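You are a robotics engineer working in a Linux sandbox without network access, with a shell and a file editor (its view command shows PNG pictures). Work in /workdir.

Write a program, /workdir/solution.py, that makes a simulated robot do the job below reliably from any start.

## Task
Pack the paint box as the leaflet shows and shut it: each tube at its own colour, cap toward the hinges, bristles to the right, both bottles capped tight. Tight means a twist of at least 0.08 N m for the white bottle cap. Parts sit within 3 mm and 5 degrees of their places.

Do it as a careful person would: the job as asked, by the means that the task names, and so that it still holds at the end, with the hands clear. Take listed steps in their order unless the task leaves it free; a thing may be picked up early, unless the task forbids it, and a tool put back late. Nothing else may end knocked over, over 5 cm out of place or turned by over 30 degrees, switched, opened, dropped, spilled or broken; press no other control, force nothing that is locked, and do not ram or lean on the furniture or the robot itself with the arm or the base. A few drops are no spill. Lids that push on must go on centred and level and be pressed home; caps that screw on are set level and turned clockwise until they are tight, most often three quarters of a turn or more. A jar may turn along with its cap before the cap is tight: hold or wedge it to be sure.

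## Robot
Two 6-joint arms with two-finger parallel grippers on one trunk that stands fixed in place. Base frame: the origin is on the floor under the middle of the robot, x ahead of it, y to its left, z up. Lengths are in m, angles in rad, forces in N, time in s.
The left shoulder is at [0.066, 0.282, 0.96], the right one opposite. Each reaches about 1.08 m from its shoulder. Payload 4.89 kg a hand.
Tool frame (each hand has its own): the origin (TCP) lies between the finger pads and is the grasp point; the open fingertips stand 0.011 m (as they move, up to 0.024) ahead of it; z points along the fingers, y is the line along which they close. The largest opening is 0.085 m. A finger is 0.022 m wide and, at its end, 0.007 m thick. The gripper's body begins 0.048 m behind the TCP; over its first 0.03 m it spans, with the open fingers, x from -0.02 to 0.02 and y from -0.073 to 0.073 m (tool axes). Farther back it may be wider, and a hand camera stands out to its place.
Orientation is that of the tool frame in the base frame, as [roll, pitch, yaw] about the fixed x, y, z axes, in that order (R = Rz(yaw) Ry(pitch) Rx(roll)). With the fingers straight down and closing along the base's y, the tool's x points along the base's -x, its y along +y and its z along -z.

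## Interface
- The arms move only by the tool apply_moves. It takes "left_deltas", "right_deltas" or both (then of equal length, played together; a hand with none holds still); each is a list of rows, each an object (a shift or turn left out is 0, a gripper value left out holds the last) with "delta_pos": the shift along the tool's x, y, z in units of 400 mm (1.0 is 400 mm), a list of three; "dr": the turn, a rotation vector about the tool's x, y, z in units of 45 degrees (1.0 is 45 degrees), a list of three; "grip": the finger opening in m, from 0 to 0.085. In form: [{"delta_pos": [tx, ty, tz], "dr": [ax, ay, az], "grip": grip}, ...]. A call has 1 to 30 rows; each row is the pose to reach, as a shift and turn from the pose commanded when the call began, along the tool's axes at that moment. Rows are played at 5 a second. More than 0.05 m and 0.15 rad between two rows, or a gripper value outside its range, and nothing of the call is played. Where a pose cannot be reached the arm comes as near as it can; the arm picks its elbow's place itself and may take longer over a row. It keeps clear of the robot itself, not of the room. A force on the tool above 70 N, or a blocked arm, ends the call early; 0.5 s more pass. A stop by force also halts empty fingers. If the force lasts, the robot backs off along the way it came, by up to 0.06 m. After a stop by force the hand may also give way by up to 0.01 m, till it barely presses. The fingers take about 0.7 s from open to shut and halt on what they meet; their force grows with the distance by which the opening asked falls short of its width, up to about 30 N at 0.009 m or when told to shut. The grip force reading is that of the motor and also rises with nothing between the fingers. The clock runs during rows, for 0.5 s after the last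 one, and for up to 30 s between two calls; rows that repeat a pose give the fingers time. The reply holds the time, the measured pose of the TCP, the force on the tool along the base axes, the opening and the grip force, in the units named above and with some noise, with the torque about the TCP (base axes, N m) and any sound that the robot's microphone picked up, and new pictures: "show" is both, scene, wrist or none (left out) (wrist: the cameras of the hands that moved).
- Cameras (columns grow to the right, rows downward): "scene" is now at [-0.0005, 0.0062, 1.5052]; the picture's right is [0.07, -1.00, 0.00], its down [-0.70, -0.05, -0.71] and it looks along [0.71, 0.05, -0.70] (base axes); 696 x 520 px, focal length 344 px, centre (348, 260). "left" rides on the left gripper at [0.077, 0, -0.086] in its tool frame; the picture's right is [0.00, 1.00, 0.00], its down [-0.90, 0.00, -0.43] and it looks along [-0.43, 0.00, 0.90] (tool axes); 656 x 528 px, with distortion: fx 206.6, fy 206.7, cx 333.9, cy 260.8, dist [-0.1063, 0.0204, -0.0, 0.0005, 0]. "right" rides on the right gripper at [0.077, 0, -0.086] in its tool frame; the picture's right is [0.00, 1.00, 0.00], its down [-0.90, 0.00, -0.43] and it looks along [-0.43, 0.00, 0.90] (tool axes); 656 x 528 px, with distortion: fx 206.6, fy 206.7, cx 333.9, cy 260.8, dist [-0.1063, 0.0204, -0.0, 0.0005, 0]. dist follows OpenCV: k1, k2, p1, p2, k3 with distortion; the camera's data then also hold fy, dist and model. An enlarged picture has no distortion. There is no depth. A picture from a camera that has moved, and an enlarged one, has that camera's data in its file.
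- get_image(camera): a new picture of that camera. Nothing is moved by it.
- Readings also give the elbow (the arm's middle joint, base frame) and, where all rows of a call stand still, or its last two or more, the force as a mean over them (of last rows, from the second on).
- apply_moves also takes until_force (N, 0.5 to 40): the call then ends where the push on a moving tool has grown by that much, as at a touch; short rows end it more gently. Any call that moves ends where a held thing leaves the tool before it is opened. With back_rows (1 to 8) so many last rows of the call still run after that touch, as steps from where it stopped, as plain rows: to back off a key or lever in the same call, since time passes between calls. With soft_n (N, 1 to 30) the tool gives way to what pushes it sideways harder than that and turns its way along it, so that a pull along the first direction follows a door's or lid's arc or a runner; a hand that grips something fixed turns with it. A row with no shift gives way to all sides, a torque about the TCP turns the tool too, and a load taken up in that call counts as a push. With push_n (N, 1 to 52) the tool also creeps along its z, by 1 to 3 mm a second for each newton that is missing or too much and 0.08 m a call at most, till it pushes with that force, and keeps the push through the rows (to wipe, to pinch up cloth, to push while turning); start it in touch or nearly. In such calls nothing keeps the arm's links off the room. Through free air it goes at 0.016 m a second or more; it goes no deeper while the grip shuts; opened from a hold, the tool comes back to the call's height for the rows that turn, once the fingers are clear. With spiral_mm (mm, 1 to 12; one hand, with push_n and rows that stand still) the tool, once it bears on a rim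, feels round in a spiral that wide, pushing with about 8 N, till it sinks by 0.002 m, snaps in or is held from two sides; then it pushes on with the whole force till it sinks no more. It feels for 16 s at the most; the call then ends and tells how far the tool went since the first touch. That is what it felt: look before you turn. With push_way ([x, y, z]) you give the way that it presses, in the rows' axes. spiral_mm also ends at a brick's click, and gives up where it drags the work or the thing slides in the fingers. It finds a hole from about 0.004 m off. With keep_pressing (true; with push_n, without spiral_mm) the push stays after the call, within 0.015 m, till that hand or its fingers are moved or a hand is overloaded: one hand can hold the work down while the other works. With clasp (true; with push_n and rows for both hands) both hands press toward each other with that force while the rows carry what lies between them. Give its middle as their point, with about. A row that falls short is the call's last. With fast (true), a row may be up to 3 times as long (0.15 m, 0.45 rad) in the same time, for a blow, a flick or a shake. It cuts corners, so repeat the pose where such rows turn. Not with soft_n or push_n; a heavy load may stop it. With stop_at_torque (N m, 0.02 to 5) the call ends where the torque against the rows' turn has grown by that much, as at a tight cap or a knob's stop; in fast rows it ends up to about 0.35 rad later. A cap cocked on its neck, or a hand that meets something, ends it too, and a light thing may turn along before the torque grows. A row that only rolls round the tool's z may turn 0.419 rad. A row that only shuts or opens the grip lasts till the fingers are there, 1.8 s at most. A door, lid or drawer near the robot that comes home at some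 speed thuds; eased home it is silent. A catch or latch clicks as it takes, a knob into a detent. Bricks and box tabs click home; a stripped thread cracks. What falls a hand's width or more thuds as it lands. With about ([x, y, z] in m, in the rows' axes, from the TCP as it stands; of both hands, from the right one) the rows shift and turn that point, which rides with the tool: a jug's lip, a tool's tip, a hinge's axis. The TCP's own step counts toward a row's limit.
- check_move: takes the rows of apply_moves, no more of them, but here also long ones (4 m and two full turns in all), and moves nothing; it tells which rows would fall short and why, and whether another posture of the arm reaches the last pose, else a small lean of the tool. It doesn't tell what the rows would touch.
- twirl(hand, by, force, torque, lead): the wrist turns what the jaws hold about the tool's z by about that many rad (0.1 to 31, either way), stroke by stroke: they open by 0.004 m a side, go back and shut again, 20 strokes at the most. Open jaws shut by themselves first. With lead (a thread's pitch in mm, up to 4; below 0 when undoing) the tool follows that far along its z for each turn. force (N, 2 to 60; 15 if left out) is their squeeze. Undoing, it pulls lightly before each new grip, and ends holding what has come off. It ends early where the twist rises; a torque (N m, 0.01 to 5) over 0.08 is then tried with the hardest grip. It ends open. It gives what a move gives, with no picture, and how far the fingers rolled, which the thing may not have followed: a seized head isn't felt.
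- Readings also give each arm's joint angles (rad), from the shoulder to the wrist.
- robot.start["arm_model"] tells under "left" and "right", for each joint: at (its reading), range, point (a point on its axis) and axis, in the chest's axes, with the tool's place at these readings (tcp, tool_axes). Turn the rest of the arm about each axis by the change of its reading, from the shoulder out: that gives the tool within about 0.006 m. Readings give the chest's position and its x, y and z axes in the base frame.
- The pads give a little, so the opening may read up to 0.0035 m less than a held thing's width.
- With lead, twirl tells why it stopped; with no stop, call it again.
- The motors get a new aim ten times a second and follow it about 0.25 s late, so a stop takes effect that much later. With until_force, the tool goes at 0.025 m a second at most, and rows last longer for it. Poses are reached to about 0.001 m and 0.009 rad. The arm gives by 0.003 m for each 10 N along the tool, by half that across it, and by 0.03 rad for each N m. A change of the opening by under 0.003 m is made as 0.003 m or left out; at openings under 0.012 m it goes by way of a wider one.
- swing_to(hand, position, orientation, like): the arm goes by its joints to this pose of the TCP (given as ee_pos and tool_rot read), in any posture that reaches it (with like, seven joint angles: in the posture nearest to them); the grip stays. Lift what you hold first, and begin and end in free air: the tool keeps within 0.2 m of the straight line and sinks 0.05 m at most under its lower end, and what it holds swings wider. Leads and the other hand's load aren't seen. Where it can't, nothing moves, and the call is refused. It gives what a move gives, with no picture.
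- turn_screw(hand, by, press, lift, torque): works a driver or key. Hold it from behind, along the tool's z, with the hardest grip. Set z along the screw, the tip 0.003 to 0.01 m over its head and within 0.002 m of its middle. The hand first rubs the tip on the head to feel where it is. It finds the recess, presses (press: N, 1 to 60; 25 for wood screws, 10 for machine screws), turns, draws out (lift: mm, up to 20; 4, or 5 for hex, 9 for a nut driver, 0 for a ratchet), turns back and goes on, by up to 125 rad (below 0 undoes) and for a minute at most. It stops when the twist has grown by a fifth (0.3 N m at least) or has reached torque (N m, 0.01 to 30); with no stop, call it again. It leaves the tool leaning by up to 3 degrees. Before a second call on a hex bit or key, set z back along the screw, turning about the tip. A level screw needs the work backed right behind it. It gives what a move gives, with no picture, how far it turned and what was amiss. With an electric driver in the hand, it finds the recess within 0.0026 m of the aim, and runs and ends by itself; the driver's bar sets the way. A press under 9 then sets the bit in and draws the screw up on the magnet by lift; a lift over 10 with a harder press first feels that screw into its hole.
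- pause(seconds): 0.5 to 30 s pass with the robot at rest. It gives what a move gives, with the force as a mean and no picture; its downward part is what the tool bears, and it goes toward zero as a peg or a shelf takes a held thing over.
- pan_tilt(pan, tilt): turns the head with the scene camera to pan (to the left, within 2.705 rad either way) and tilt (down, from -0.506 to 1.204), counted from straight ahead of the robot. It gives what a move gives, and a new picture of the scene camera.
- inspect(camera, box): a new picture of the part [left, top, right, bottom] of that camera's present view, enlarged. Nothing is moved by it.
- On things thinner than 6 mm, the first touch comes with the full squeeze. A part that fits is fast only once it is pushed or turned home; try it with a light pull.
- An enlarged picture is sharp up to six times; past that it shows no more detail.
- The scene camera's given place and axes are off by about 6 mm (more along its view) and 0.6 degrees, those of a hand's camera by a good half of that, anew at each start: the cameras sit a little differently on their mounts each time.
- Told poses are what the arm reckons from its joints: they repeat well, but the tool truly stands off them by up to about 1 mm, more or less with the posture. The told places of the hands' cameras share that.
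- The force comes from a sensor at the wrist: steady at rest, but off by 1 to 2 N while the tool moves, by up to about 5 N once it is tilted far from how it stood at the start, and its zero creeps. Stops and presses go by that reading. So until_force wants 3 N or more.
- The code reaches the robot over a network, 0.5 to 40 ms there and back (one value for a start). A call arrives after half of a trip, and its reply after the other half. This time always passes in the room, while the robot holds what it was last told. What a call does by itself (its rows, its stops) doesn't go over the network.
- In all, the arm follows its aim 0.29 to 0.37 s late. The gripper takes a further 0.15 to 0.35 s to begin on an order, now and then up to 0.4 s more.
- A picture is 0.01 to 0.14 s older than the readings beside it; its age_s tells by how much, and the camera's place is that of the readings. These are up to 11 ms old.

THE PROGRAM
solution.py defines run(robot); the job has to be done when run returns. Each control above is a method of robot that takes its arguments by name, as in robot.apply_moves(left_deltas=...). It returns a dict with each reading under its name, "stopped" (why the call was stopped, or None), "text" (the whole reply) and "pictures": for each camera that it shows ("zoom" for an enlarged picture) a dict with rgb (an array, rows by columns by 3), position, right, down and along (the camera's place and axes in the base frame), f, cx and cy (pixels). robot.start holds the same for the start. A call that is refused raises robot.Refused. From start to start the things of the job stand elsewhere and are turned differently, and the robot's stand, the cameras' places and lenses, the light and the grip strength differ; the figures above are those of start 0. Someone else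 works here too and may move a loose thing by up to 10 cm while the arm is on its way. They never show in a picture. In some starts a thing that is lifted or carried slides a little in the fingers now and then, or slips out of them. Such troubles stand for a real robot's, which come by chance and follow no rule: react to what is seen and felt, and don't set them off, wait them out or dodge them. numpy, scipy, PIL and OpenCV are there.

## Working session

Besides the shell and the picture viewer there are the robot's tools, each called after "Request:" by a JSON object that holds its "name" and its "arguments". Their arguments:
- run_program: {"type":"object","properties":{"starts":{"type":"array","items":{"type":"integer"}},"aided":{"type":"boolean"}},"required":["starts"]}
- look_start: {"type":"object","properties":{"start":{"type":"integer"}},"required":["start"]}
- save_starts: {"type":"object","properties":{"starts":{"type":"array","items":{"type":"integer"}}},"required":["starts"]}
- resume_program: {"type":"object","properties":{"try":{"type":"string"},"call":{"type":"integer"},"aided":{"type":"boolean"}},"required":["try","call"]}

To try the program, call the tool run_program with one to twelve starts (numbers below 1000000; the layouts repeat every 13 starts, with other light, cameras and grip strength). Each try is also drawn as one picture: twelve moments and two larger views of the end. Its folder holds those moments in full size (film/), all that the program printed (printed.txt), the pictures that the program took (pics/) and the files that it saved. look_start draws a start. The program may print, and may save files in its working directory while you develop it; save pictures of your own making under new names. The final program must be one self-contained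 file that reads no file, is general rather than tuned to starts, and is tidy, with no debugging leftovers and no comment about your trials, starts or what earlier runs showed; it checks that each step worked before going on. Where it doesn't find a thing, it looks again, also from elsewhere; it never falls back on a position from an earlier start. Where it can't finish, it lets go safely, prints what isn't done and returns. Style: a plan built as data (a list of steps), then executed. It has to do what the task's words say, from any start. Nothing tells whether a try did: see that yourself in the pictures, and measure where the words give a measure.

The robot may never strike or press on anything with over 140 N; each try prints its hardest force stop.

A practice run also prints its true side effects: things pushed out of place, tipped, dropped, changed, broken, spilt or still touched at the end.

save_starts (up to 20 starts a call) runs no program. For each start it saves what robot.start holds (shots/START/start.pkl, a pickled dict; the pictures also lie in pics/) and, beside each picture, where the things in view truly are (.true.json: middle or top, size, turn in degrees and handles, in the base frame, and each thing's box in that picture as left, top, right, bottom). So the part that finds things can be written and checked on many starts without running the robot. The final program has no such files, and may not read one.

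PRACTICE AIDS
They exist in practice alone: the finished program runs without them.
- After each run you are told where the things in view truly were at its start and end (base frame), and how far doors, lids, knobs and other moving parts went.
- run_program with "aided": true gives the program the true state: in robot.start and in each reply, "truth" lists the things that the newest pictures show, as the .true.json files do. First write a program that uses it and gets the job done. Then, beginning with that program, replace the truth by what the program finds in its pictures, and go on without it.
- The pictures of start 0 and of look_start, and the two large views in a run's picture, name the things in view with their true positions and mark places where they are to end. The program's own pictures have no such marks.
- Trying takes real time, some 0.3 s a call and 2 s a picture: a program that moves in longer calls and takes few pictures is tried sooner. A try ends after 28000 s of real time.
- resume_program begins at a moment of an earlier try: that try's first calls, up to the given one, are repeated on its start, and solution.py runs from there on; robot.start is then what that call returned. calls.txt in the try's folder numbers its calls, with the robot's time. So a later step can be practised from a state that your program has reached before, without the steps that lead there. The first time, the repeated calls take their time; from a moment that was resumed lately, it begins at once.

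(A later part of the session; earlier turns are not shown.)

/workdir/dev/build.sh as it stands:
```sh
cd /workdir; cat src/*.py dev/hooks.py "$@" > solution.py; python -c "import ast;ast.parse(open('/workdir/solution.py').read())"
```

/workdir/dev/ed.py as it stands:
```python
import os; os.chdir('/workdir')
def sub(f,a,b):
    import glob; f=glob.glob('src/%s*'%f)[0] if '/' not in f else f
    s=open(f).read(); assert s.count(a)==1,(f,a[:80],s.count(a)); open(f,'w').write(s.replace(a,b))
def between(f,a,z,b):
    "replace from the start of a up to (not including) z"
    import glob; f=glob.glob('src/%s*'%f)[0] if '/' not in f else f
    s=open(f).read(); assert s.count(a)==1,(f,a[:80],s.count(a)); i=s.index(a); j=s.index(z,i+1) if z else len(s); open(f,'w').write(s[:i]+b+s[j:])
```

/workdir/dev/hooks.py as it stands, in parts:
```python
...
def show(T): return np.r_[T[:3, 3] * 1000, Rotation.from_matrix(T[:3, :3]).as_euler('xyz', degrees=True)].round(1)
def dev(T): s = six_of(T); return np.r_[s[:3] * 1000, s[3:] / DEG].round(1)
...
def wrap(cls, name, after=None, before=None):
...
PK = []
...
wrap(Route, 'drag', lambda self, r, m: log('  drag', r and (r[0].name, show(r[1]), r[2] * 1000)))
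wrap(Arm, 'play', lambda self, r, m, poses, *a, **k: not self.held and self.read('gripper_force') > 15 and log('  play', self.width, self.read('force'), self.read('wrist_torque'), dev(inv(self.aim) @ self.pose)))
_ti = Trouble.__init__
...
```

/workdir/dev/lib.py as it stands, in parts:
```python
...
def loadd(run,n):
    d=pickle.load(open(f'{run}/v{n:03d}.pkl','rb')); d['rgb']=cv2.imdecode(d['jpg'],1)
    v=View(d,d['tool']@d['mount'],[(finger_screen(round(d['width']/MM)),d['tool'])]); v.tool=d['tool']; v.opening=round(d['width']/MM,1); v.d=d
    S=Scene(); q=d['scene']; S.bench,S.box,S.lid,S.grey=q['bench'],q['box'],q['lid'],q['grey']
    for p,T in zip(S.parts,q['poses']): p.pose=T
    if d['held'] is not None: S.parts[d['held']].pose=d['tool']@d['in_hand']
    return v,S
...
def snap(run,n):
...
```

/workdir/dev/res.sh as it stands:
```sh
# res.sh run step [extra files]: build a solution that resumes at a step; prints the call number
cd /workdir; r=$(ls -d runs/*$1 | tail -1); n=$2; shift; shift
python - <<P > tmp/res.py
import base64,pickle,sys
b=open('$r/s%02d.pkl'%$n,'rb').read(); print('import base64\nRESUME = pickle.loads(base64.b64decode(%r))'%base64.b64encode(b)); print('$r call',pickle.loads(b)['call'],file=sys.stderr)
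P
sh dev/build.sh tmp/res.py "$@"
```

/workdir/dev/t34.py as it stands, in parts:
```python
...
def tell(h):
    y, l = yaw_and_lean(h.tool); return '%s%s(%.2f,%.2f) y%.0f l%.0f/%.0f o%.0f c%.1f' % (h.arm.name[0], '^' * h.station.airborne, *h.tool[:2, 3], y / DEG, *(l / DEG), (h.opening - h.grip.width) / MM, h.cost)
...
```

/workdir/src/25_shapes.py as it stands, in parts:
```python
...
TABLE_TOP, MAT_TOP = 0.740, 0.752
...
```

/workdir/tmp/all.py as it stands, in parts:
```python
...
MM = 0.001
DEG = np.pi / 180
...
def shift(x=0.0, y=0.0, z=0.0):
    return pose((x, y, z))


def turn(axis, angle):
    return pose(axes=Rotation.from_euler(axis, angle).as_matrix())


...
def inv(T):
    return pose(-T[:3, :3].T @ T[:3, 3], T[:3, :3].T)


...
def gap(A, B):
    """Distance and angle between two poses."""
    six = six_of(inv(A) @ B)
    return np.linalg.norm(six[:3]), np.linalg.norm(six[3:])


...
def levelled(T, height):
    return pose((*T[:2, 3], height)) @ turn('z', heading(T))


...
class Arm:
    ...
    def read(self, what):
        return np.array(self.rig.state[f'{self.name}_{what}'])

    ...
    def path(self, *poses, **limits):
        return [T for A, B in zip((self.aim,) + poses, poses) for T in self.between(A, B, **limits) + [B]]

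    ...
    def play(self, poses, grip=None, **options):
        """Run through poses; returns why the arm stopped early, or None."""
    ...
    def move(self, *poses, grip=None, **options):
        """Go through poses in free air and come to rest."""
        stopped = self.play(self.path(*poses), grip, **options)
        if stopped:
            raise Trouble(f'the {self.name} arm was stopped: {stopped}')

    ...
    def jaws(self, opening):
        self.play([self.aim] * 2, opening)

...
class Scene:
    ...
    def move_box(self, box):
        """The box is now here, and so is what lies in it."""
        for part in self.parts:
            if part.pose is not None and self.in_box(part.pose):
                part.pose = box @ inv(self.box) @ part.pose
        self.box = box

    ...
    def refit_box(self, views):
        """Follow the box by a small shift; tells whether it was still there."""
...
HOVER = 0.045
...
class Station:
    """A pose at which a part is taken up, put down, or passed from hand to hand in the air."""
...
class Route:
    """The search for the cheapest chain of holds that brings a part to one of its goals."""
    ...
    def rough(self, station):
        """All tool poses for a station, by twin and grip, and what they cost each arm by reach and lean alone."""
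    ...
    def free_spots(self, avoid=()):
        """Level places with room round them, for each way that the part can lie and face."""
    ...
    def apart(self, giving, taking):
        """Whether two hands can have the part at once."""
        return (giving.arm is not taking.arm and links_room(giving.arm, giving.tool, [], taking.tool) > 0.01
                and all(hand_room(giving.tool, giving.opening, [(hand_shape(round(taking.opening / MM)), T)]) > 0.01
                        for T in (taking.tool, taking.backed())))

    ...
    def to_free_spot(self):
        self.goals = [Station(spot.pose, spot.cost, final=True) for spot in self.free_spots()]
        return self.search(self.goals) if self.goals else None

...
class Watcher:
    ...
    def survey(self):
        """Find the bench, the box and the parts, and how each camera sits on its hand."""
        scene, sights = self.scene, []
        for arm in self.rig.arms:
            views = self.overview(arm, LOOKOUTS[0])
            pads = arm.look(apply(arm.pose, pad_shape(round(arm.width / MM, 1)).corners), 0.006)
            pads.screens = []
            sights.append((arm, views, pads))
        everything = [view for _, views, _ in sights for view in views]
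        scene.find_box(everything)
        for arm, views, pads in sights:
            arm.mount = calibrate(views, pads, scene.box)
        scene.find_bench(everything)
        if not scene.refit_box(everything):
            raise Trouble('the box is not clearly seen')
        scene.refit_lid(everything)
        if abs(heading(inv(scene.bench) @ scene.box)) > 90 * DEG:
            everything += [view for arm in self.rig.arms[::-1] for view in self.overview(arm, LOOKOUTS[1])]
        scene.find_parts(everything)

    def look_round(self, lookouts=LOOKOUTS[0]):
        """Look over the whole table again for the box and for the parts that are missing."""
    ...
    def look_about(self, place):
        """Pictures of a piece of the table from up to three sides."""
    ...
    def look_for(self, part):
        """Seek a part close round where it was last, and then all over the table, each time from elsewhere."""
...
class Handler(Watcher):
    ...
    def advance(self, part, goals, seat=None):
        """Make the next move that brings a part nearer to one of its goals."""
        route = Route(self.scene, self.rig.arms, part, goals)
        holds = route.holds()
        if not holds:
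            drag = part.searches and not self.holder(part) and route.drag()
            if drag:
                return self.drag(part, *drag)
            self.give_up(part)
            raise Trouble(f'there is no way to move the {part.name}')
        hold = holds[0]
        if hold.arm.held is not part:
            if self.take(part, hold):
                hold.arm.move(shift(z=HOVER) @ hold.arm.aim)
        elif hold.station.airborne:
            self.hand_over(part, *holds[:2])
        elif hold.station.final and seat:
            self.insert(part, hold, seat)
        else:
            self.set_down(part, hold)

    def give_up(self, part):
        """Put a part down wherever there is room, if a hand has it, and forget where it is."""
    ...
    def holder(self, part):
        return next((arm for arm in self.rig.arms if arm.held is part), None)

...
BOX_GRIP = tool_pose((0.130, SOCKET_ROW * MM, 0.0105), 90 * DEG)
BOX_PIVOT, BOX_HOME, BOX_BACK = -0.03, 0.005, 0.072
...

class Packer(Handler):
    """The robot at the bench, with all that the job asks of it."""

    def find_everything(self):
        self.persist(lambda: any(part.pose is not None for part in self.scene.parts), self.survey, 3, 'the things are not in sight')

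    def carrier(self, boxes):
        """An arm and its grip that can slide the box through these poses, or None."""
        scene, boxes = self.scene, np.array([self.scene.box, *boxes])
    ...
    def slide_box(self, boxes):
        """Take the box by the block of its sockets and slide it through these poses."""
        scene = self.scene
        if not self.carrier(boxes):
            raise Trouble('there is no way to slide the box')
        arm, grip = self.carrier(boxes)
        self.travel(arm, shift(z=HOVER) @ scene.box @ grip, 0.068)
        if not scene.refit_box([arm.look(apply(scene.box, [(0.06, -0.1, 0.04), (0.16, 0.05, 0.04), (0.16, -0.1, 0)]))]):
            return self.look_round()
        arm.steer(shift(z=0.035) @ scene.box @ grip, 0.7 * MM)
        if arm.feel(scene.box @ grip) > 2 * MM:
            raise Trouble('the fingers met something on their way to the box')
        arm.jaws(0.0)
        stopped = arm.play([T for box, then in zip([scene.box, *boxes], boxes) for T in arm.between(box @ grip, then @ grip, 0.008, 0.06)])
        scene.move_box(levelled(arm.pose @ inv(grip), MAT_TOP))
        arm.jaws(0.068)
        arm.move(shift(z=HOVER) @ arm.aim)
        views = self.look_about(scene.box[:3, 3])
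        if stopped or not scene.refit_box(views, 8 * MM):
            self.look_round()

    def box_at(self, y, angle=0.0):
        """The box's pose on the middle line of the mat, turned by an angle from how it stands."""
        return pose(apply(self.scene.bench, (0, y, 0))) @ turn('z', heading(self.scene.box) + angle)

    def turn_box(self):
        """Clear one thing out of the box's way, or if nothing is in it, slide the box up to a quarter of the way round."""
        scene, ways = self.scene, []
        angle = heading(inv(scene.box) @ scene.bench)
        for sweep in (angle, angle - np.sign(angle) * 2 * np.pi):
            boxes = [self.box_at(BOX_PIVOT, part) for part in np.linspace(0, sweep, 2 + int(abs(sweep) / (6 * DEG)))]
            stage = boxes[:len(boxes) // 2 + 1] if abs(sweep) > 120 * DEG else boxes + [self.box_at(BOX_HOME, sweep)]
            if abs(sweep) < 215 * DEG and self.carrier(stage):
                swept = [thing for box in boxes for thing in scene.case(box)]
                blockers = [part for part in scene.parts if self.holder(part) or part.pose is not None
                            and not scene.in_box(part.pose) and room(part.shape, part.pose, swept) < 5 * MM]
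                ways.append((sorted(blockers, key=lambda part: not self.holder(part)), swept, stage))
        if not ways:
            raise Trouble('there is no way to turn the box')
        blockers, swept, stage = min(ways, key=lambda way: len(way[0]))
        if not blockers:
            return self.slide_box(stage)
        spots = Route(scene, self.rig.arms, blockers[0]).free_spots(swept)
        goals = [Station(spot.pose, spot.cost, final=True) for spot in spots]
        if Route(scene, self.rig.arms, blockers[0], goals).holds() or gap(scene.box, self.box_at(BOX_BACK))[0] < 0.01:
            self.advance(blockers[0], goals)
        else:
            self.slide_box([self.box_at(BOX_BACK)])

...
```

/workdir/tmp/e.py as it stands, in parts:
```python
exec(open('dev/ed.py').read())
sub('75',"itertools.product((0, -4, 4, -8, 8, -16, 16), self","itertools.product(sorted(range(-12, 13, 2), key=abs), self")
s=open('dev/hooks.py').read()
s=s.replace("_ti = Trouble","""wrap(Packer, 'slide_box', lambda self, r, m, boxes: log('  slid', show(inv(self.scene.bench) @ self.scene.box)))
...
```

```bash
cd /workdir; python - <<'E'
exec(open('dev/ed.py').read())
between('75','''        arm.jaws(0.0)
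        stopped''','    def box_at(','''        arm.jaws(0.0)
        scene.move_box(levelled(scene.box, MAT_TOP))
        block_width = arm.width
        for box in boxes + boxes[-1:]:
            stopped = arm.play(arm.path(box @ inv(scene.box) @ arm.aim, step=0.008, swing=0.06))
            scene.move_box(levelled(arm.pose @ inv(grip) @ twist_of_box(arm, block_width), MAT_TOP))
            if stopped or gap(arm.aim, scene.box @ grip)[1] > 28 * DEG:
                break
        arm.play(arm.path(scene.box @ grip, swing=0.06))
        arm.jaws(0.068)
        arm.move(shift(z=HOVER) @ arm.aim)
        if not scene.refit_box(self.look_about(scene.box[:3, 3])):
            self.look_round()

''')
sub('75','''class Packer(Handler):''','''def twist_of_box(arm, block_width):
    """How the box lags behind the hand that turns it, told by how far it has prised the fingers apart."""
    angles, pivot = np.arange(25) * DEG, shift(*BOX_GRIP[:3, 3])
    twist = np.interp(arm.width, (block_width + 0.022 * np.sin(angles)) / np.cos(angles), angles)
    return pivot @ turn('z', twist * np.sign(arm.read('wrist_torque')[2])) @ inv(pivot)


class Packer(Handler):''')
sub('75','''        scene, ways = self.scene, []
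''','''        scene, ways = self.scene, []
        for part in scene.parts:
            if part.pose is None and part.searches < 3:
                return self.look_for(part)
''')
sub('75','self.box_at(BOX_BACK))[0] < 0.01:','self.box_at(BOX_BACK))[0] < 0.015:')
sub('72','''        route = Route(self.scene, self.rig.arms, part, goals)
        holds = route.holds()
''','''        if self.holder(part) and self.holder(part).mishaps > 1:
            return self.give_up(part)
        route = Route(self.scene, self.rig.arms, part, goals)
        holds = route.holds()
''')
sub('72','''        for arm in self.rig.arms:
            if arm.held and arm.width < arm.held_width - 2.2 * MM:
''','''        for arm in self.rig.arms:
            arm.mishaps += 1
            if arm.held and arm.width < arm.held_width - 2.2 * MM:
''')
sub('60','''        self.goals = [Station(spot.pose, spot.cost, final=True) for spot in self.free_spots()]
''','''        self.goals = [Station(shift(z=drop) @ spot.pose, spot.cost + 500 * drop, final=True)
                      for spot in self.free_spots() for drop in (0, 4 * MM, 12 * MM)]
''')
sub('dev/hooks.py',"wrap(Arm, 'play', lambda self, r, m, poses, *a, **k: not self.held and self.read('gripper_force') > 15 and","wrap(Arm, 'play', lambda self, r, m, poses, *a, **k: not self.held and self.width > .055 and self.read('gripper_force') > 12 and")
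sub('dev/hooks.py',"dev(inv(self.aim) @ self.pose)))","show(inv(PK[0].scene.bench) @ PK[0].scene.box)[[0, 1, 5]]))")
E
cat > tmp/t.py <<'E'
__name__='x'; exec(open('dev/t34.py').read())
pk=snap('019_start3',10); v,S=loadd('runs/019_start3',84); pk.scene=S; a=pk.rig.right; a.held=S.bar; a.in_hand=v.d['in_hand']; a.held_width=.0141; a.aim=v.tool
print(show(a.in_hand))
R=Route(S,[a],S.bar); sp=list(R.free_spots()); print(len(sp)); h=R.to_free_spot(); print(h and tell(h[0]))
for s in sp: 
    tools,c=R.rough(s); print(show(inv(S.bench)@s.pose),c[0,:,-1])
E
python tmp/t.py; tail -25 runs/019_start3/log.txt | cut -c1-150
```

```text
[-195.5  -169.03  198.49  -62.88   20.1   -40.65]
10
r(0.45,-0.10) y46 l20/27 o6 c0.8
[   0. -215.   -5.    0.    0.    0.] [inf inf inf inf]
[  60. -215.   -5.    0.    0.    0.] [inf inf inf inf]
[-180. -125.    7.    0.    0.    0.] [inf inf inf inf]
[-300.   20.    7.    0.    0.   45.] [inf inf inf inf]
[-300.   20.    7.    0.    0.  135.] [inf inf inf inf]
[   0. -215.   -6.   90.    0.    0.] [0.79  inf  inf  inf]
[  60. -215.   -6.   90.    0.    0.] [0.79  inf  inf  inf]
[ 120. -215.   -6.   90.    0.    0.] [0.79  inf 1.2   inf]
[-300.   20.    6.   90.    0.   45.] [inf inf inf inf]
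[-300.   20.    6.   90.   -0.  135.] [inf inf inf inf]
  628/436 TROUBLE the keeper bar did not go in [52, 53] [58, 57]
  630/437 route keeper bar 5s 
  630/437 TROUBLE there is no way to move the keeper bar [52, 53] [58, 57]
  637/438 route keeper bar 5s 
  637/438 TROUBLE there is no way to move the keeper bar [52, 53] [58, 57]
  644/439 route keeper bar 6s 
  644/439 TROUBLE there is no way to move the keeper bar [52, 53] [58, 57]
  651/440 route keeper bar 6s 
  651/440 TROUBLE there is no way to move the keeper bar [52, 53] [58, 57]
  659/441 route keeper bar 6s 
  659/441 TROUBLE there is no way to move the keeper bar [52, 53] [58, 57]
  666/442 route keeper bar 6s 
  666/442 TROUBLE there is no way to move the keeper bar [52, 53] [58, 57]
  674/443 route keeper bar 6s 
  674/443 TROUBLE there is no way to move the keeper bar [52, 53] [58, 57]
  682/444 route keeper bar 6s 
  682/444 TROUBLE there is no way to move the keeper bar [52, 53] [58, 57]
  689/445 route keeper bar 6s 
  689/445 TROUBLE there is no way to move the keeper bar [52, 53] [58, 57]
  696/446 route keeper bar 5s 
  696/446 TROUBLE there is no way to move the keeper bar [52, 53] [58, 57]
  703/447 route keeper bar 5s 
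  703/447 TROUBLE there is no way to move the keeper bar [52, 53] [58, 57]
  710/448 TROUBLE the keeper bar is not in its place [52, 53] [58, 57]
  710/448 TROUBLE the right hand is not empty [52, 53] [58, 57]
```

```bash
cd /workdir; ls runs/019_start3/v*.pkl | tail -1; sed -i "s/loadd('runs\/019_start3',84)/loadd('runs\/019_start3',int(sys.argv[1]))/; /^for s in sp/,\$d" tmp/t.py; n=$(ls runs/019_start3/v*.pkl | tail -2 | head -1 | sed 's/.*v//; s/.pkl//'); python tmp/t.py $((10#$n)); sed -n '/== step 9/,$p' runs/019_start1/log.txt | cut -c1-200 | head -30
```

```text
runs/019_start3/v108.pkl
[30.37 -1.08 17.76  0.61 -3.35 -0.22]
10
r(0.59,-0.02) y-89 l3/-1 o6 c0.6
  252/175 == step 9 lay the umber tube in its slot
  252/175 route umber tube 1s 
  252/175 TROUBLE there is no way to move the umber tube [84, 58] [76, 63]
  264/182   box v58 False [0. 0. 0. 0. 0. 0.]
  264/182   find_near v58 umber tube [11, 12, 14, 14] [909.1 459.9 746.1   9.    0.6 105.4] err [ 0.1 -0.1  0.1]
  264/182 route umber tube 1s 
  264/182   drag ('left', array([909.1, 459.9, 777. , 180. ,   0. , 180. ]), array([-15.,  26.,   0.]))
  273/183   play 0.0 [0.4 0.6 0. ] [-0.1  0.1  0. ] [-1.  -0.2 -0.3  0.1 -0.2  0.1]
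  274/185   play 0.0 [ 0.2 -0.5 -0.2] [0.1 0.  0. ] [-1.4 -0.1 -0.1  0.2 -0.2  0.1]
  274/186   settled v60 umber tube [81, 81, 80] [ 0.3  0.2  0.1 -1.1 -0.6 -0.1]
  274/186     err [-0.2  0.1  0.2]
  276/187   play 0.0 [0.5 0.3 0.3] [-0.   0.1  0. ] [-1.5 -0.4 -0.3  0.1 -0.2  0.1]
  278/188    > apply_moves stopped in row 8 (left hand): touch
  278/188   play 0.0 [0.6 0.3 0.9] [-0.   0.1  0. ] [0. 0. 0. 0. 0. 0.]
  278/188   feel 12.4 [ 1.7 -0.3 12.4] [0.6 0.3 0.9]
```

```bash
cd /workdir; cat > dev/upto.sh <<'E'
# upto.sh N : an extra file that keeps only the first N steps of the (resumed) plan
echo "_plan1 = plan
def plan(scene): return _plan1(scene)[:$1]" > /workdir/tmp/upto.py
E
sh dev/upto.sh 1; sh dev/res.sh 019_start1 9 tmp/upto.py; sed -n 174,177p runs/019_start1/calls.txt | cut -c1-100
```

```text
174 251.9 s apply_moves
175 251.9 s inspect
176 254.7 s pause
177 259.3 s apply_movesruns/019_start1 call 175
```

Request:
{"name": "resume_program", "arguments": {"try": "019_start1", "call": 175, "aided": true}}

```text
start 1: the program ran to its end; ended at 367 s after 62 calls; force stops 0; side effects: none; picture: runs/020_start1/film.png
truly, at the start (base frame, m): walnut paint box middle [0.822, 0.012, 0.771], turned -91.0 degrees; small white paint tube middle [0.891, 0.347, 0.758], turned -86.0 degrees; small yellow paint tube middle [0.75, 0.29, 0.758], turned -86.0 degrees; small ochre paint tube middle [0.888, 0.225, 0.758], turned -91.0 degrees; small orange paint tube middle [0.753, 0.412, 0.758], turned -96.0 degrees; small crimson paint tube middle [0.89, 0.286, 0.758], turned -96.0 degrees; small violet paint tube middle [0.748, 0.229, 0.758], turned -96.0 degrees; small blue paint tube middle [0.751, 0.351, 0.758], turned -91.0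 degrees; small umber paint tube middle [0.909, 0.46, 0.746], turned 105.0 degrees; tube keeper bar middle [0.663, 0.101, 0.759], turned -93.0 degrees; box divider middle [0.893, -0.385, 0.767], turned -91.0 degrees; box dipper middle [0.936, -0.472, 0.755], turned 53.0 degrees; square medium bottle middle [0.902, -0.219, 0.777], turned -121.0 degrees; square medium bottle middle [0.91, -0.324, 0.777], turned -166.0 degrees; short black brush middle [0.685, -0.29, 0.768], turned -91.0 degrees; short black brush middle [0.725, -0.291, 0.768], turned -91.0 degrees
truly, at the end (base frame, m): walnut paint box middle [0.822, 0.012, 0.771], turned -91.0 degrees; small white paint tube middle [0.871, 0.136, 0.764], turned -91.0 degrees; small yellow paint tube middle [0.87, 0.101, 0.764], turned -90.0 degrees; small ochre paint tube middle [0.869, 0.065, 0.764], turned -91.0 degrees; small orange paint tube middle [0.869, 0.03, 0.764], turned -91.0 degrees; small crimson paint tube middle [0.867, -0.008, 0.764], turned -91.0 degrees; small violet paint tube middle [0.867, -0.043, 0.764], turned -91.0 degrees; small blue paint tube middle [0.867, -0.078, 0.764], turned -92.0 degrees; small umber paint tube middle [0.865, -0.115, 0.764], turned -92.0 degrees; tube keeper bar middle [0.663, 0.101, 0.759], turned -93.0 degrees; box divider middle [0.893, -0.385, 0.767], turned -91.0 degrees; box dipper middle [0.936, -0.472, 0.755], turned 53.0 degrees; square medium bottle middle [0.902, -0.219, 0.777], turned -121.0 degrees; square medium bottle middle [0.91, -0.324, 0.777], turned -166.0 degrees; short black brush middle [0.685, -0.29, 0.768], turned -91.0 degrees; short black brush middle [0.725, -0.291, 0.768], turned -91.0 degrees
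there is no way to move the umber tube
```

```bash
cd /workdir; cut -c1-200 runs/020_start1/log.txt
```

```text
    0/175 == step 9 lay the umber tube in its slot
    0/175 route umber tube 1s 
    0/175 TROUBLE there is no way to move the umber tube [] []
  264/182   box v3 False [0. 0. 0. 0. 0. 0.]
  264/182   find_near v3 umber tube [11, 12, 12, 16] [909.  460.1 745.9   9.    2.6 105.6] err [ 0.   0.1 -0.1]
  264/182 route umber tube 1s 
  264/182   drag ('left', array([909. , 460.1, 776.7, 180. ,   0. , 180. ]), array([-15.,  26.,   0.]))
  274/186   settled v5 umber tube [77, 77, 75] [-0.1  0.2  0.2 -1.1 -2.6 -0.1]
  274/186     err [-0.1 -0.1  0.2]
  278/188    > apply_moves stopped in row 8 (left hand): touch
  278/188   feel 12.5 [ 1.8 -0.4 12.5] [0.9 0.3 0.7]
  284/189   press [-0.2 -0.4  2.4] [ 1.4 -1.2  2.2] [0.1 0.1 0. ]
  293/196   box v8 False [0. 0. 0. 0. 0. 0.]
  293/196   find_near v8 umber tube [10, 10, 14, 18] [891.6 486.2 746.2   8.5   1.1 105.2] err [-0.4  0.2  0.2]
  293/196 route umber tube 1s l(0.87,0.48) y15 l-1/0 o12 c0.0 | l(0.60,0.18) y87 l-0/-0 o6 c0.3 | r(0.60,0.18) y-93 l-5/0 o12 c0.3 | r(0.89,-0.12) y-1 l-0/-5 o2 c1.0
  302/200   settled v10 umber tube [76, 76, 70] [-0.1  0.5 -0.  -0.6 -1.1  0. ]
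  302/200     err [-0.8 -0.1  0.3]
  307/203   feel 0.2 [0.3 0.  0.2] [ 0.2  0.2 -0.1]
  309/204   jaws 17.0 -> 20.8 14.7 [0.1 0.4 0.1]
  310/205 route umber tube 1s l(0.61,0.23) y-92 l0/-0 o6 c0.3 | r(0.61,0.23) y87 l5/-0 o12 c0.3 | r(0.89,-0.12) y-1 l-0/-5 o2 c1.0
  320/207    > apply_moves stopped in row 25 (left hand): touch
  320/207   feel 1.7 [ 0.1 -0.3  1.7] [0.6 0.  0.4]
  322/208   jaws 26.8 -> 26.9 0.1 [0.3 0.2 0.5]
  323/209 route umber tube 0s r(0.61,0.23) y87 l5/-0 o12 c0.3 | r(0.89,-0.12) y-1 l-0/-5 o2 c1.0
  328/211   jaws 85.0 -> 84.8 0.1 [ 0.7  0.2 -1.1]
  334/215   settled v12 umber tube [81, 82, 72] [-0.3 -0.9 -0.5 -0.  -0.  -0.2]
  334/215     err [-0.9  0.5 -0. ]
  340/219   feel -0.6 [ 0.1 -0.4 -0.6] [ 0.  -0.2  0.6]
  341/220   jaws 17.0 -> 20.3 14.4 [-0.3 -0.3  0.8]
  343/221 route umber tube 0s r(0.89,-0.12) y-1 l-0/-5 o2 c1.0
  348/223   box v13 True [-0.2 -0.6  0.5 -0.  -0.   0. ]
  348/224   load v14 [66, 72] [ 0.1  0.3 -0.3  0.   0.1 -0.2] err [ 0.5  0.3 -0.1]
  350/226   box v15 True [-0.3 -0.7 -0.  -0.   0.   0.1]
  350/227   load v16 [66, 66] [ 0.1 -0.7  0.2 -0.   0.  -0.3] err [ 0.5 -0.  -0.3]
  358/232   feel 0.4 [ 0.6 -0.3  0.4] [ 0.2 -0.4  0.4]
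  360/233   jaws 22.8 -> 22.4 0.1 [ 0.6 -1.2  2.5]
  361/235   box v17 True [-0.2  0.2 -0.2  0.   0.  -0. ]
  361/235 seated umber tube True [70] [-0.7  0.8 -0.6 -0.1 -0.1 -1.1] err [ 1.   0.9 -0.5]
  367/237   jaws 85.0 -> 85.1 0.1 [ 0.3 -1.  -0.1]
```

```bash
cd /workdir; sh dev/build.sh
```

```text
(no output)
```

Request:
{"name": "run_program", "arguments": {"starts": [21,25,16,24], "aided": true}}

```text
start 21: the program ran to its end; ended at 1474 s after 868 calls; force stops 0; side effects: none; picture: runs/021_start21/film.png
truly, at the start (base frame, m): walnut paint box middle [0.848, 0.098, 0.771], turned 93.0 degrees; small white paint tube middle [0.899, 0.448, 0.758], turned -86.0 degrees; small yellow paint tube middle [0.758, 0.39, 0.758], turned -86.0 degrees; small ochre paint tube middle [0.896, 0.326, 0.758], turned -91.0 degrees; small orange paint tube middle [0.76, 0.512, 0.758], turned -96.0 degrees; small crimson paint tube middle [0.898, 0.387, 0.758], turned -96.0 degrees; small violet paint tube middle [0.756, 0.329, 0.758], turned -96.0 degrees; small blue paint tube middle [0.759, 0.451, 0.758], turned -91.0 degrees; small umber paint tube middle [0.9, 0.509, 0.758], turned -91.0 degrees; tube keeper bar middle [0.683, 0.116, 0.759], turned -91.0 degrees; box divider middle [0.901, -0.285, 0.767], turned -91.0 degrees; box dipper middle [0.895, -0.23, 0.767], turned -27.0 degrees; square medium bottle middle [1.03, -0.096, 0.756], turned -65.0 degrees; square medium bottle middle [0.908, -0.168, 0.777], turned 158.0 degrees; short black brush middle [0.694, -0.19, 0.768], turned -91.0 degrees; short black brush middle [0.734, -0.191, 0.768], turned -91.0 degrees
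truly, at the end (base frame, m): walnut paint box middle [0.805, 0.117, 0.771], turned -83.0 degrees; small white paint tube middle [0.836, 0.247, 0.764], turned -84.0 degrees; small yellow paint tube middle [0.839, 0.211, 0.764], turned -83.0 degrees; small ochre paint tube middle [0.844, 0.176, 0.764], turned -83.0 degrees; small orange paint tube middle [0.848, 0.14, 0.764], turned -83.0 degrees; small crimson paint tube middle [0.853, 0.104, 0.764], turned -84.0 degrees; small violet paint tube middle [0.856, 0.069, 0.764], turned -83.0 degrees; small blue paint tube middle [0.861, 0.033, 0.764], turned -84.0 degrees; small umber paint tube middle [0.866, -0.003, 0.764], turned -84.0 degrees; tube keeper bar middle [0.818, 0.118, 0.781], turned 97.0 degrees; short black brush middle [0.717, 0.181, 0.783], turned -83.0 degrees; short black brush middle [0.769, 0.185, 0.782], turned -84.0 degrees; short black brush middle [0.743, 0.185, 0.782], turned -83.0 degrees; paint box lid middle [0.804, 0.117, 0.814], turned to -0.0 degrees (shut 0.0, open 95.0)
truly, parts that move: paint box lid turns from 0 (shut) to 95 (open) degrees: -0 at the start, -0 to -0 on the way, -0 at the end
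there is no way to move the ochre tube
there is no way to move the bottle
the bottle is not where it was
the cap is not where it was
the cap is not where it was
there is no way to move the cap
the cap did not go in
the cap did not go in

start 25: the program ran to its end; ended at 658 s after 318 calls; force stops 0; side effects: none; picture: runs/021_start25/film.png
truly, at the start (base frame, m): walnut paint box middle [0.868, -0.008, 0.771], turned 91.0 degrees; small white paint tube middle [0.89, 0.351, 0.758], turned -85.0 degrees; small yellow paint tube middle [0.75, 0.29, 0.758], turned -85.0 degrees; small ochre paint tube middle [0.89, 0.229, 0.758], turned -90.0 degrees; small orange paint tube middle [0.749, 0.412, 0.758], turned -95.0 degrees; small crimson paint tube middle [0.89, 0.29, 0.758], turned -95.0 degrees; small violet paint tube middle [0.75, 0.229, 0.758], turned -95.0 degrees; small blue paint tube middle [0.75, 0.351, 0.758], turned -90.0 degrees; small umber paint tube middle [0.889, 0.412, 0.758], turned -90.0 degrees; tube keeper bar middle [0.649, -0.002, 0.756], turned 74.0 degrees; box divider middle [0.911, -0.381, 0.767], turned -90.0 degrees; box dipper middle [0.621, -0.328, 0.755], turned 67.0 degrees; square medium bottle middle [0.935, -0.201, 0.777], turned -90.0 degrees; square medium bottle middle [0.948, -0.304, 0.777], turned 52.0 degrees; short black brush middle [0.7, -0.291, 0.768], turned -90.0 degrees; short black brush middle [0.74, -0.291, 0.768], turned -90.0 degrees
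truly, at the end (base frame, m): walnut paint box middle [0.799, 0.019, 0.771], turned -80.0 degrees; small white paint tube middle [0.823, 0.15, 0.764], turned -81.0 degrees; small yellow paint tube middle [0.828, 0.115, 0.764], turned -81.0 degrees; small ochre paint tube middle [0.89, 0.232, 0.758], turned -90.0 degrees; small orange paint tube middle [0.748, 0.414, 0.758], turned -95.0 degrees; small crimson paint tube middle [0.889, 0.293, 0.758], turned -95.0 degrees; small violet paint tube middle [0.749, 0.231, 0.758], turned -95.0 degrees; small blue paint tube middle [0.748, 0.353, 0.758], turned -90.0 degrees; small umber paint tube middle [0.888, 0.415, 0.758], turned -90.0 degrees; tube keeper bar middle [0.609, 0.315, 0.747], turned -90.0 degrees; box divider middle [0.914, -0.378, 0.767], turned -90.0 degrees; box dipper middle [0.621, -0.328, 0.755], turned 67.0 degrees; square medium bottle middle [0.937, -0.198, 0.777], turned -90.0 degrees; square medium bottle middle [0.951, -0.301, 0.777], turned 53.0 degrees; short black brush middle [0.703, -0.29, 0.769], turned -90.0 degrees; short black brush middle [0.743, -0.289, 0.769], turned -90.0 degrees
there is no way to move the ochre tube
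Stopped, as the ochre tube is not in its place. Not done: lay the ochre tube in its slot; lay the orange tube in its slot; lay the crimson tube in its slot; lay the violet tube in its slot; lay the blue tube in its slot; lay the umber tube in its slot; lay the keeper bar over the tubes; slide the divider in; stand the dipper in its socket; stand a bottle in its socket; stand a bottle in its socket; screw a cap on tight; screw a cap on tight; lay a brush in the racks; lay a brush in the racks; lay a brush in the racks; shut the lid

start 16: the program ran to its end; ended at 793 s after 441 calls; force stops 0; side effects: none; picture: runs/021_start16/film.png
truly, at the start (base frame, m): walnut paint box middle [0.813, 0.015, 0.771], turned -88.0 degrees; small white paint tube middle [0.864, 0.354, 0.758], turned -83.0 degrees; small yellow paint tube middle [0.726, 0.289, 0.758], turned -83.0 degrees; small ochre paint tube middle [0.867, 0.232, 0.758], turned -88.0 degrees; small orange paint tube middle [0.722, 0.41, 0.758], turned -93.0 degrees; small crimson paint tube middle [0.865, 0.292, 0.758], turned -93.0 degrees; small violet paint tube middle [0.727, 0.228, 0.758], turned -93.0 degrees; small blue paint tube middle [0.724, 0.35, 0.758], turned -88.0 degrees; small umber paint tube middle [0.862, 0.414, 0.758], turned -88.0 degrees; tube keeper bar middle [0.665, 0.011, 0.759], turned -88.0 degrees; box divider middle [0.904, -0.378, 0.767], turned -88.0 degrees; box dipper middle [0.612, -0.262, 0.756], turned -89.0 degrees; square medium bottle middle [0.924, -0.197, 0.777], turned -88.0 degrees; square medium bottle middle [0.967, -0.28, 0.777], turned 13.0 degrees; short black brush middle [0.692, -0.294, 0.768], turned -88.0 degrees; short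 black brush middle [0.732, -0.293, 0.768], turned -88.0 degrees
truly, at the end (base frame, m): walnut paint box middle [0.813, 0.015, 0.771], turned -88.0 degrees; small white paint tube middle [0.856, 0.141, 0.764], turned -88.0 degrees; small yellow paint tube middle [0.856, 0.107, 0.764], turned -88.0 degrees; small ochre paint tube middle [0.858, 0.071, 0.764], turned -88.0 degrees; small orange paint tube middle [0.859, 0.035, 0.764], turned -89.0 degrees; small crimson paint tube middle [0.859, -0.002, 0.764], turned -89.0 degrees; small violet paint tube middle [0.86, -0.037, 0.764], turned -88.0 degrees; small blue paint tube middle [0.861, -0.074, 0.764], turned -89.0 degrees; small umber paint tube middle [0.863, -0.109, 0.764], turned -88.0 degrees; tube keeper bar middle [0.826, 0.015, 0.781], turned -88.0 degrees; box divider middle [0.759, 0.004, 0.773], turned -89.0 degrees; box dipper middle [0.612, -0.262, 0.756], turned -89.0 degrees; square medium bottle middle [0.924, -0.197, 0.777], turned -88.0 degrees; square medium bottle middle [0.967, -0.28, 0.777], turned 13.0 degrees; short black brush middle [0.692, -0.294, 0.768], turned -88.0 degrees; short black brush middle [0.732, -0.293, 0.769], turned -88.0 degrees
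the dipper is not where it was
the dipper is not where it was
solution.py:1338: RuntimeWarning: invalid value encountered in multiply
  top = middle + UP * (0.1 - part.shape.cast(apply(inv(part.pose), middle + 0.1 * UP), -part.pose[2:3, :3])[0][0])
solution.py:1348: RuntimeWarning: invalid value encountered in matmul
  tool = shift(*top - UP * apply(tool, hand_shape(0).corners)[:, 2].min()) @ tool
there is no way to move the dipper
the dipper is not where it was
there is no way to move the dipper
there is no way to move the dipper
the dipper is not where it was
there is no way to move the dipper
there is no way to move the dipper
there is no way to move the dipper
the fingers did not close on the dipper
the fingers did not close on the dipper
the fingers did not close on the dipper
the dipper is not where it was
Stopped, as the dipper is not in its place. Not done: stand the dipper in its socket; stand a bottle in its socket; stand a bottle in its socket; screw a cap on tight; screw a cap on tight; lay a brush in the racks; lay a brush in the racks; lay a brush in the racks; shut the lid

start 24: the program ran to its end; ended at 198 s after 95 calls; force stops 0; side effects: none; picture: runs/021_start24/film.png
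truly, at the start (base frame, m): walnut paint box middle [0.871, 0.023, 0.771], turned 87.0 degrees; small white paint tube middle [0.9, 0.361, 0.758], turned -86.0 degrees; small yellow paint tube middle [0.759, 0.302, 0.758], turned -86.0 degrees; small ochre paint tube middle [0.898, 0.239, 0.758], turned -91.0 degrees; small orange paint tube middle [0.761, 0.424, 0.758], turned -96.0 degrees; small crimson paint tube middle [0.899, 0.299, 0.758], turned -96.0 degrees; small violet paint tube middle [0.758, 0.241, 0.758], turned -96.0 degrees; small blue paint tube middle [0.76, 0.363, 0.758], turned -91.0 degrees; small umber paint tube middle [0.901, 0.422, 0.758], turned -91.0 degrees; tube keeper bar middle [0.686, 0.027, 0.759], turned -91.0 degrees; box divider middle [0.907, -0.372, 0.767], turned -91.0 degrees; box dipper middle [0.937, -0.317, 0.767], turned -96.0 degrees; square medium bottle middle [0.91, -0.2, 0.777], turned -76.0 degrees; square medium bottle middle [0.934, -0.252, 0.777], turned -91.0 degrees; short black brush middle [0.699, -0.278, 0.768], turned -91.0 degrees; short black brush middle [0.739, -0.279, 0.768], turned -91.0 degrees
truly, at the end (base frame, m): walnut paint box middle [0.894, 0.026, 0.771], turned 87.0 degrees; small white paint tube middle [0.9, 0.361, 0.758], turned -86.0 degrees; small yellow paint tube middle [0.759, 0.302, 0.758], turned -86.0 degrees; small ochre paint tube middle [0.898, 0.239, 0.758], turned -91.0 degrees; small orange paint tube middle [0.761, 0.424, 0.758], turned -96.0 degrees; small crimson paint tube middle [0.899, 0.3, 0.758], turned -96.0 degrees; small violet paint tube middle [0.758, 0.241, 0.758], turned -96.0 degrees; small blue paint tube middle [0.76, 0.363, 0.758], turned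 -91.0 degrees; small umber paint tube middle [0.901, 0.422, 0.758], turned -91.0 degrees; tube keeper bar middle [0.61, -0.271, 0.747], turned -91.0 degrees; box divider middle [0.908, -0.372, 0.767], turned -91.0 degrees; box dipper middle [0.937, -0.317, 0.767], turned -96.0 degrees; square medium bottle middle [0.91, -0.2, 0.777], turned -76.0 degrees; square medium bottle middle [0.935, -0.252, 0.777], turned -91.0 degrees; short black brush middle [0.699, -0.278, 0.769], turned -91.0 degrees; short black brush middle [0.739, -0.279, 0.769], turned -91.0 degrees
the fingers met something on their way to the box
the fingers met something on their way to the box
the fingers met something on their way to the box
no clear way for the left arm
no clear way for the left arm
no clear way for the left arm
no clear way for the left arm
no clear way for the left arm
no clear way for the left arm
no clear way for the left arm
no clear way for the left arm
no clear way for the left arm
no clear way for the left arm
no clear way for the left arm
no clear way for the left arm
no clear way for the left arm
no clear way for the left arm
no clear way for the left arm
no clear way for the left arm
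no clear way for the left arm
no clear way for the left arm
Stopped, as the box does not face the robot. Not done: turn the box to face the robot; lay the white tube in its slot; lay the yellow tube in its slot; lay the ochre tube in its slot; lay the orange tube in its slot; lay the crimson tube in its slot; lay the violet tube in its slot; lay the blue tube in its slot; lay the umber tube in its slot; lay the keeper bar over the tubes; slide the divider in; stand the dipper in its socket; stand a bottle in its socket; stand a bottle in its socket; screw a cap on tight; screw a cap on tight; lay a brush in the racks; lay a brush in the racks; lay a brush in the racks; shut the lid
```

```bash
cd /workdir; for s in 24 25; do echo "== $s"; sed -n 1,75p runs/021_start$s/log.txt | cut -c1-150 | awk '!/ play /||NR%3==0' | head -58; done
```

```text
== 24
    0/0 == step 0 find the box and the parts
   17/12   box v6 True [3.6 0.1 0.3 0.  0.  0.1]
   39/21   found v10 missing []
   39/21 == step 1 turn the box to face the robot
   39/21 route keeper bar 1s 
   73/23   box v11 True [-1.5 -0.4 -0.7 -0.  -0.   0.3]
   77/25    > apply_moves the left forearm leant on something, up to 80 N | hardest press of base, trunk or arm so far: 80 N | stops so far: 1 | stopp
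   77/25   feel 23.4 [ 3.2  0.2 23.4] [-0.6 -0.4 -0.3]
   77/25 TROUBLE the fingers met something on their way to the box [33, 12] [12, 69]
   78/26    > pause the left forearm leant on something, up to 14 N | hardest press of base, trunk or arm so far: 80 N | stops so far: 1
   79/27    > apply_moves the left forearm leant on something, up to 10 N | hardest press of base, trunk or arm so far: 80 N | stops so far: 1
   79/27 route keeper bar 1s 
   81/28    > apply_moves hardest press of base, trunk or arm so far: 80 N | stops so far: 1
   81/29   box v12 True [ 0.  -0.2  0.1 -0.  -0.   0. ]
   83/30    > apply_moves hardest press of base, trunk or arm so far: 80 N | stops so far: 1
   84/31    > apply_moves hardest press of base, trunk or arm so far: 80 N | stops so far: 1
   86/32    > apply_moves the left forearm leant on something, up to 47 N | hardest press of base, trunk or arm so far: 80 N | stops so far: 1
   86/32   feel 0.4 [0.4 0.4 0.4] [0.1 0.  0.5]
   88/33    > apply_moves the left forearm leant on something, up to 4 N | hardest press of base, trunk or arm so far: 80 N | stops so far: 1
   88/33   jaws 0.0 -> 60.5 24.7 [-2.   1.4  0. ]
   90/34    > apply_moves the left forearm leant on something, up to 4 N | hardest press of base, trunk or arm so far: 80 N | stops so far: 1
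   91/35    > apply_moves the left forearm leant on something, up to 4 N | hardest press of base, trunk or arm so far: 80 N | stops so far: 1
   93/36    > apply_moves hardest press of base, trunk or arm so far: 80 N | stops so far: 1
   93/36   play 0.0607 [-1.6 -2.   0.2] [ 0.1  0.1 -0.1] [ -0.7  70.9 178.2]
   94/37    > apply_moves the left forearm leant on something, up to 5 N | hardest press of base, trunk or arm so far: 80 N | stops so far: 1
   94/37   jaws 68.0 -> 68.4 0.0 [-0.1 -0.8  0.1]
   96/38    > apply_moves hardest press of base, trunk or arm so far: 80 N | stops so far: 1
  100/39    > apply_moves hardest press of base, trunk or arm so far: 80 N | stops so far: 1
  103/41    > apply_moves hardest press of base, trunk or arm so far: 80 N | stops so far: 1
  103/42   box v14 True [ 1.2  5.4 -0.5 -0.  -0.  -0.5]
  103/42   slid [ -2.   65.5  -0.5  -0.   -0.  177.7]
  103/42 route keeper bar 1s r(0.68,-0.00) y89 l-0/-7 o12 c11.9 | r(0.61,-0.30) y89 l-0/-7 o6 c11.6
  103/42 route keeper bar 1s r(0.68,-0.00) y89 l-0/-7 o12 c11.9 | r(0.61,-0.30) y89 l-0/-7 o6 c11.6
  110/43    > apply_moves hardest press of base, trunk or arm so far: 80 N | stops so far: 1
  113/44    > apply_moves hardest press of base, trunk or arm so far: 80 N | stops so far: 1
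  114/46    > apply_moves hardest press of base, trunk or arm so far: 80 N | stops so far: 1
  114/47   settled v16 keeper bar [55, 64, 57] [-0.1 -0.3  0.7  0.4 -0.2  0.4]
  114/47     err [ 0.2  0.2 -0. ]
  116/48    > apply_moves hardest press of base, trunk or arm so far: 80 N | stops so far: 1
  118/49    > apply_moves hardest press of base, trunk or arm so far: 80 N | stops so far: 1
  119/50    > apply_moves hardest press of base, trunk or arm so far: 80 N | stops so far: 1
  120/51    > apply_moves hardest press of base, trunk or arm so far: 80 N | stops so far: 1
  122/52    > apply_moves hardest press of base, trunk or arm so far: 80 N | stops so far: 1
  122/52   feel 0.2 [0.6 0.4 0.2] [0.6 0.  0.5]
  124/53    > apply_moves hardest press of base, trunk or arm so far: 80 N | stops so far: 1
  124/53   jaws 3.5 -> 12.1 20.8 [0.2 0.4 2.9]
  125/54    > apply_moves hardest press of base, trunk or arm so far: 80 N | stops so far: 1
  125/54 route keeper bar 0s r(0.61,-0.30) y89 l-0/-7 o6 c0.3
  125/54 route keeper bar 0s r(0.61,-0.30) y89 l-0/-7 o6 c0.3
  128/55    > apply_moves hardest press of base, trunk or arm so far: 80 N | stops so far: 1
  133/56    > apply_moves hardest press of base, trunk or arm so far: 80 N | stops so far: 1 | stopped in row 25 (right hand): touch
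  133/56   feel 2.1 [ 0.8 -0.   2.1] [ 0.6 -0.1  0.6]
  135/57    > apply_moves hardest press of base, trunk or arm so far: 80 N | stops so far: 1
  135/57   jaws 18.1 -> 18.0 0.0 [0.7 0.1 0.1]
  136/58    > apply_moves hardest press of base, trunk or arm so far: 80 N | stops so far: 1
  138/59    > apply_moves hardest press of base, trunk or arm so far: 80 N | stops so far: 1
  140/60    > apply_moves hardest press of base, trunk or arm so far: 80 N | stops so far: 1
  140/60   jaws 85.0 -> 85.1 0.1 [0.9 0.5 0.1]
== 25
    0/0 == step 0 find the box and the parts
   16/12   box v6 True [ 1.8 -5.7 -0.5  0.   0.   1.2]
   40/21   found v10 missing []
   40/21 == step 1 turn the box to face the robot
   40/21 route keeper bar 0s l(0.64,-0.03) y74 l-0/-9 o12 c0.3 | l(0.61,0.35) y-90 l0/-0 o6 c0.3
   40/21 route keeper bar 0s l(0.64,-0.03) y74 l-0/-9 o12 c0.3 | l(0.61,0.35) y-90 l0/-0 o6 c0.3
   74/25   settled v12 keeper bar [61, 61, 61] [-2.  -0.3  0.2 -3.9 -1.1 -0.3]
   74/25     err [ 1.4  1.  -0.4]
   78/27   feel -1.1 [ 0.6  1.  -1. ] [0.5 0.8 0.4]
   80/28   jaws 3.0 -> 12.0 27.9 [-0.1 -0.2  0.7]
   81/29 route keeper bar 0s l(0.61,0.35) y-90 l-0/0 o6 c0.3
   81/29 route keeper bar 0s l(0.61,0.35) y-90 l-0/0 o6 c0.3
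   96/32   feel 1.5 [-0.1  0.8  1.5] [-0.7  0.6  2.4]
   97/33   jaws 18.0 -> 18.0 0.0 [-0.3  0.2 -0.7]
  104/36   box v13 True [-0.8 -0.8  0.8 -0.  -0.   0.2]
  108/38   feel -0.2 [ 0.   0.8 -0.2] [0.9 0.2 0.2]
  110/39   jaws 0.0 -> 60.4 33.8 [-0.9  1.   0.1]
  116/42   play 0.0612 [ 4.9 -0.6  0.5] [ 0.3 -0.1  0.3] [  -0.   -29.2 -172.7]
  120/45   play 0.0665 [-2.8  0.1 -0.5] [-0.  0. -1.] [  -0.9  -44.7 -160.6]
  125/48   play 0.0688 [-1.9 -0.2 -0.5] [-0.1  0.2 -1. ] [   1.4  -32.8 -138.3]
  128/51   play 0.0703 [-3.  -2.  -0.8] [ 0.1 -0.1 -1. ] [   0.1  -31.2 -119.9]
  132/54   play 0.0708 [-1.8 -2.8 -0.4] [ 0.1 -0.1 -1. ] [   1.4  -31.4 -101.9]
  136/57   play 0.0607 [-2.1  4.9  1.1] [0.  0.4 0.2] [  0.2 -29.9 -89.6]
  138/58   jaws 68.0 -> 68.4 0.1 [-0.2 -0.6 -0.7]
  149/65   box v16 True [-0.1 -8.4 -0.9 -0.   0.   0.2]
  149/65   slid [ -8.2 -29.9  -0.9  -0.    0.  -89.3]
  156/67   box v17 True [-0.1 -0.4  0.7  0.  -0.   0.1]
  163/72   feel -0.1 [ 0.7  0.3 -0.1] [ 0.   0.5 -0.1]
  165/73   play 0.0604 [-0.9  0.9  0.4] [-0.1  0.9 -0.2] [ -8.6 -29.8 -89.3]
  165/73   jaws 0.0 -> 60.4 34.1 [-0.9  0.9  0.4]
  168/75   play 0.0604 [-1.9  0.2 -0.5] [ 0.2  0.1 -0.4] [ -4.9 -28.9 -88.6]
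  172/78   play 0.064 [-1.5 -2.4 -0.7] [-0.  -0.1 -0.9] [  8.3 -30.7 -74.7]
  176/81   play 0.0672 [ 0.2 -3.2 -0.6] [ 0.1 -0.  -0.9] [  4.  -29.5 -55.2]
  180/84   play 0.0688 [ 0.3 -2.9 -0.3] [-0. -0. -1.] [  2.1 -28.3 -36.7]
  184/87   play 0.0703 [ 1.1 -2.8 -0.8] [-0.2 -0.2 -1.1] [  1.4 -28.3 -18.7]
  188/90   play 0.0668 [-0.2 -2.9  0.3] [ 0.3  0.3 -0.7] [  1.  -29.2  -0.5]
  193/93   jaws 68.0 -> 68.4 0.0 [-0.1  0.3  0.5]
  202/100   box v20 False [0. 0. 0. 0. 0. 0.]
  216/109   box v24 False [0. 0. 0. 0. 0. 0.]
  216/109   found v24
  216/109   slid [ -4.6 -25.9   0.    0.    0.    9.5]
  216/109 == step 2 lay the white tube in its slot
  216/109 route white tube 0s l(0.91,0.36) y5 l-1/-4 o12 c0.0 | l(0.85,0.16) y10 l1/-5 o2 c1.0
  228/114   settled v26 white tube [82, 82, 80] [-2.  -0.6  1.   0.7  1.6  0. ]
  228/114     err [0.5 0.8 0.2]
  233/117   feel -0.3 [ 0.5 -0.  -0.3] [ 0.3  0.4 -0.5]
  234/118   jaws 17.0 -> 19.9 8.8 [ 0.5  0.2 -0.3]
  236/119 route white tube 0s l(0.85,0.16) y10 l1/-5 o2 c1.0
  239/121   box v27 True [ 0.3  0.2  0.2 -0.   0.   0. ]
```

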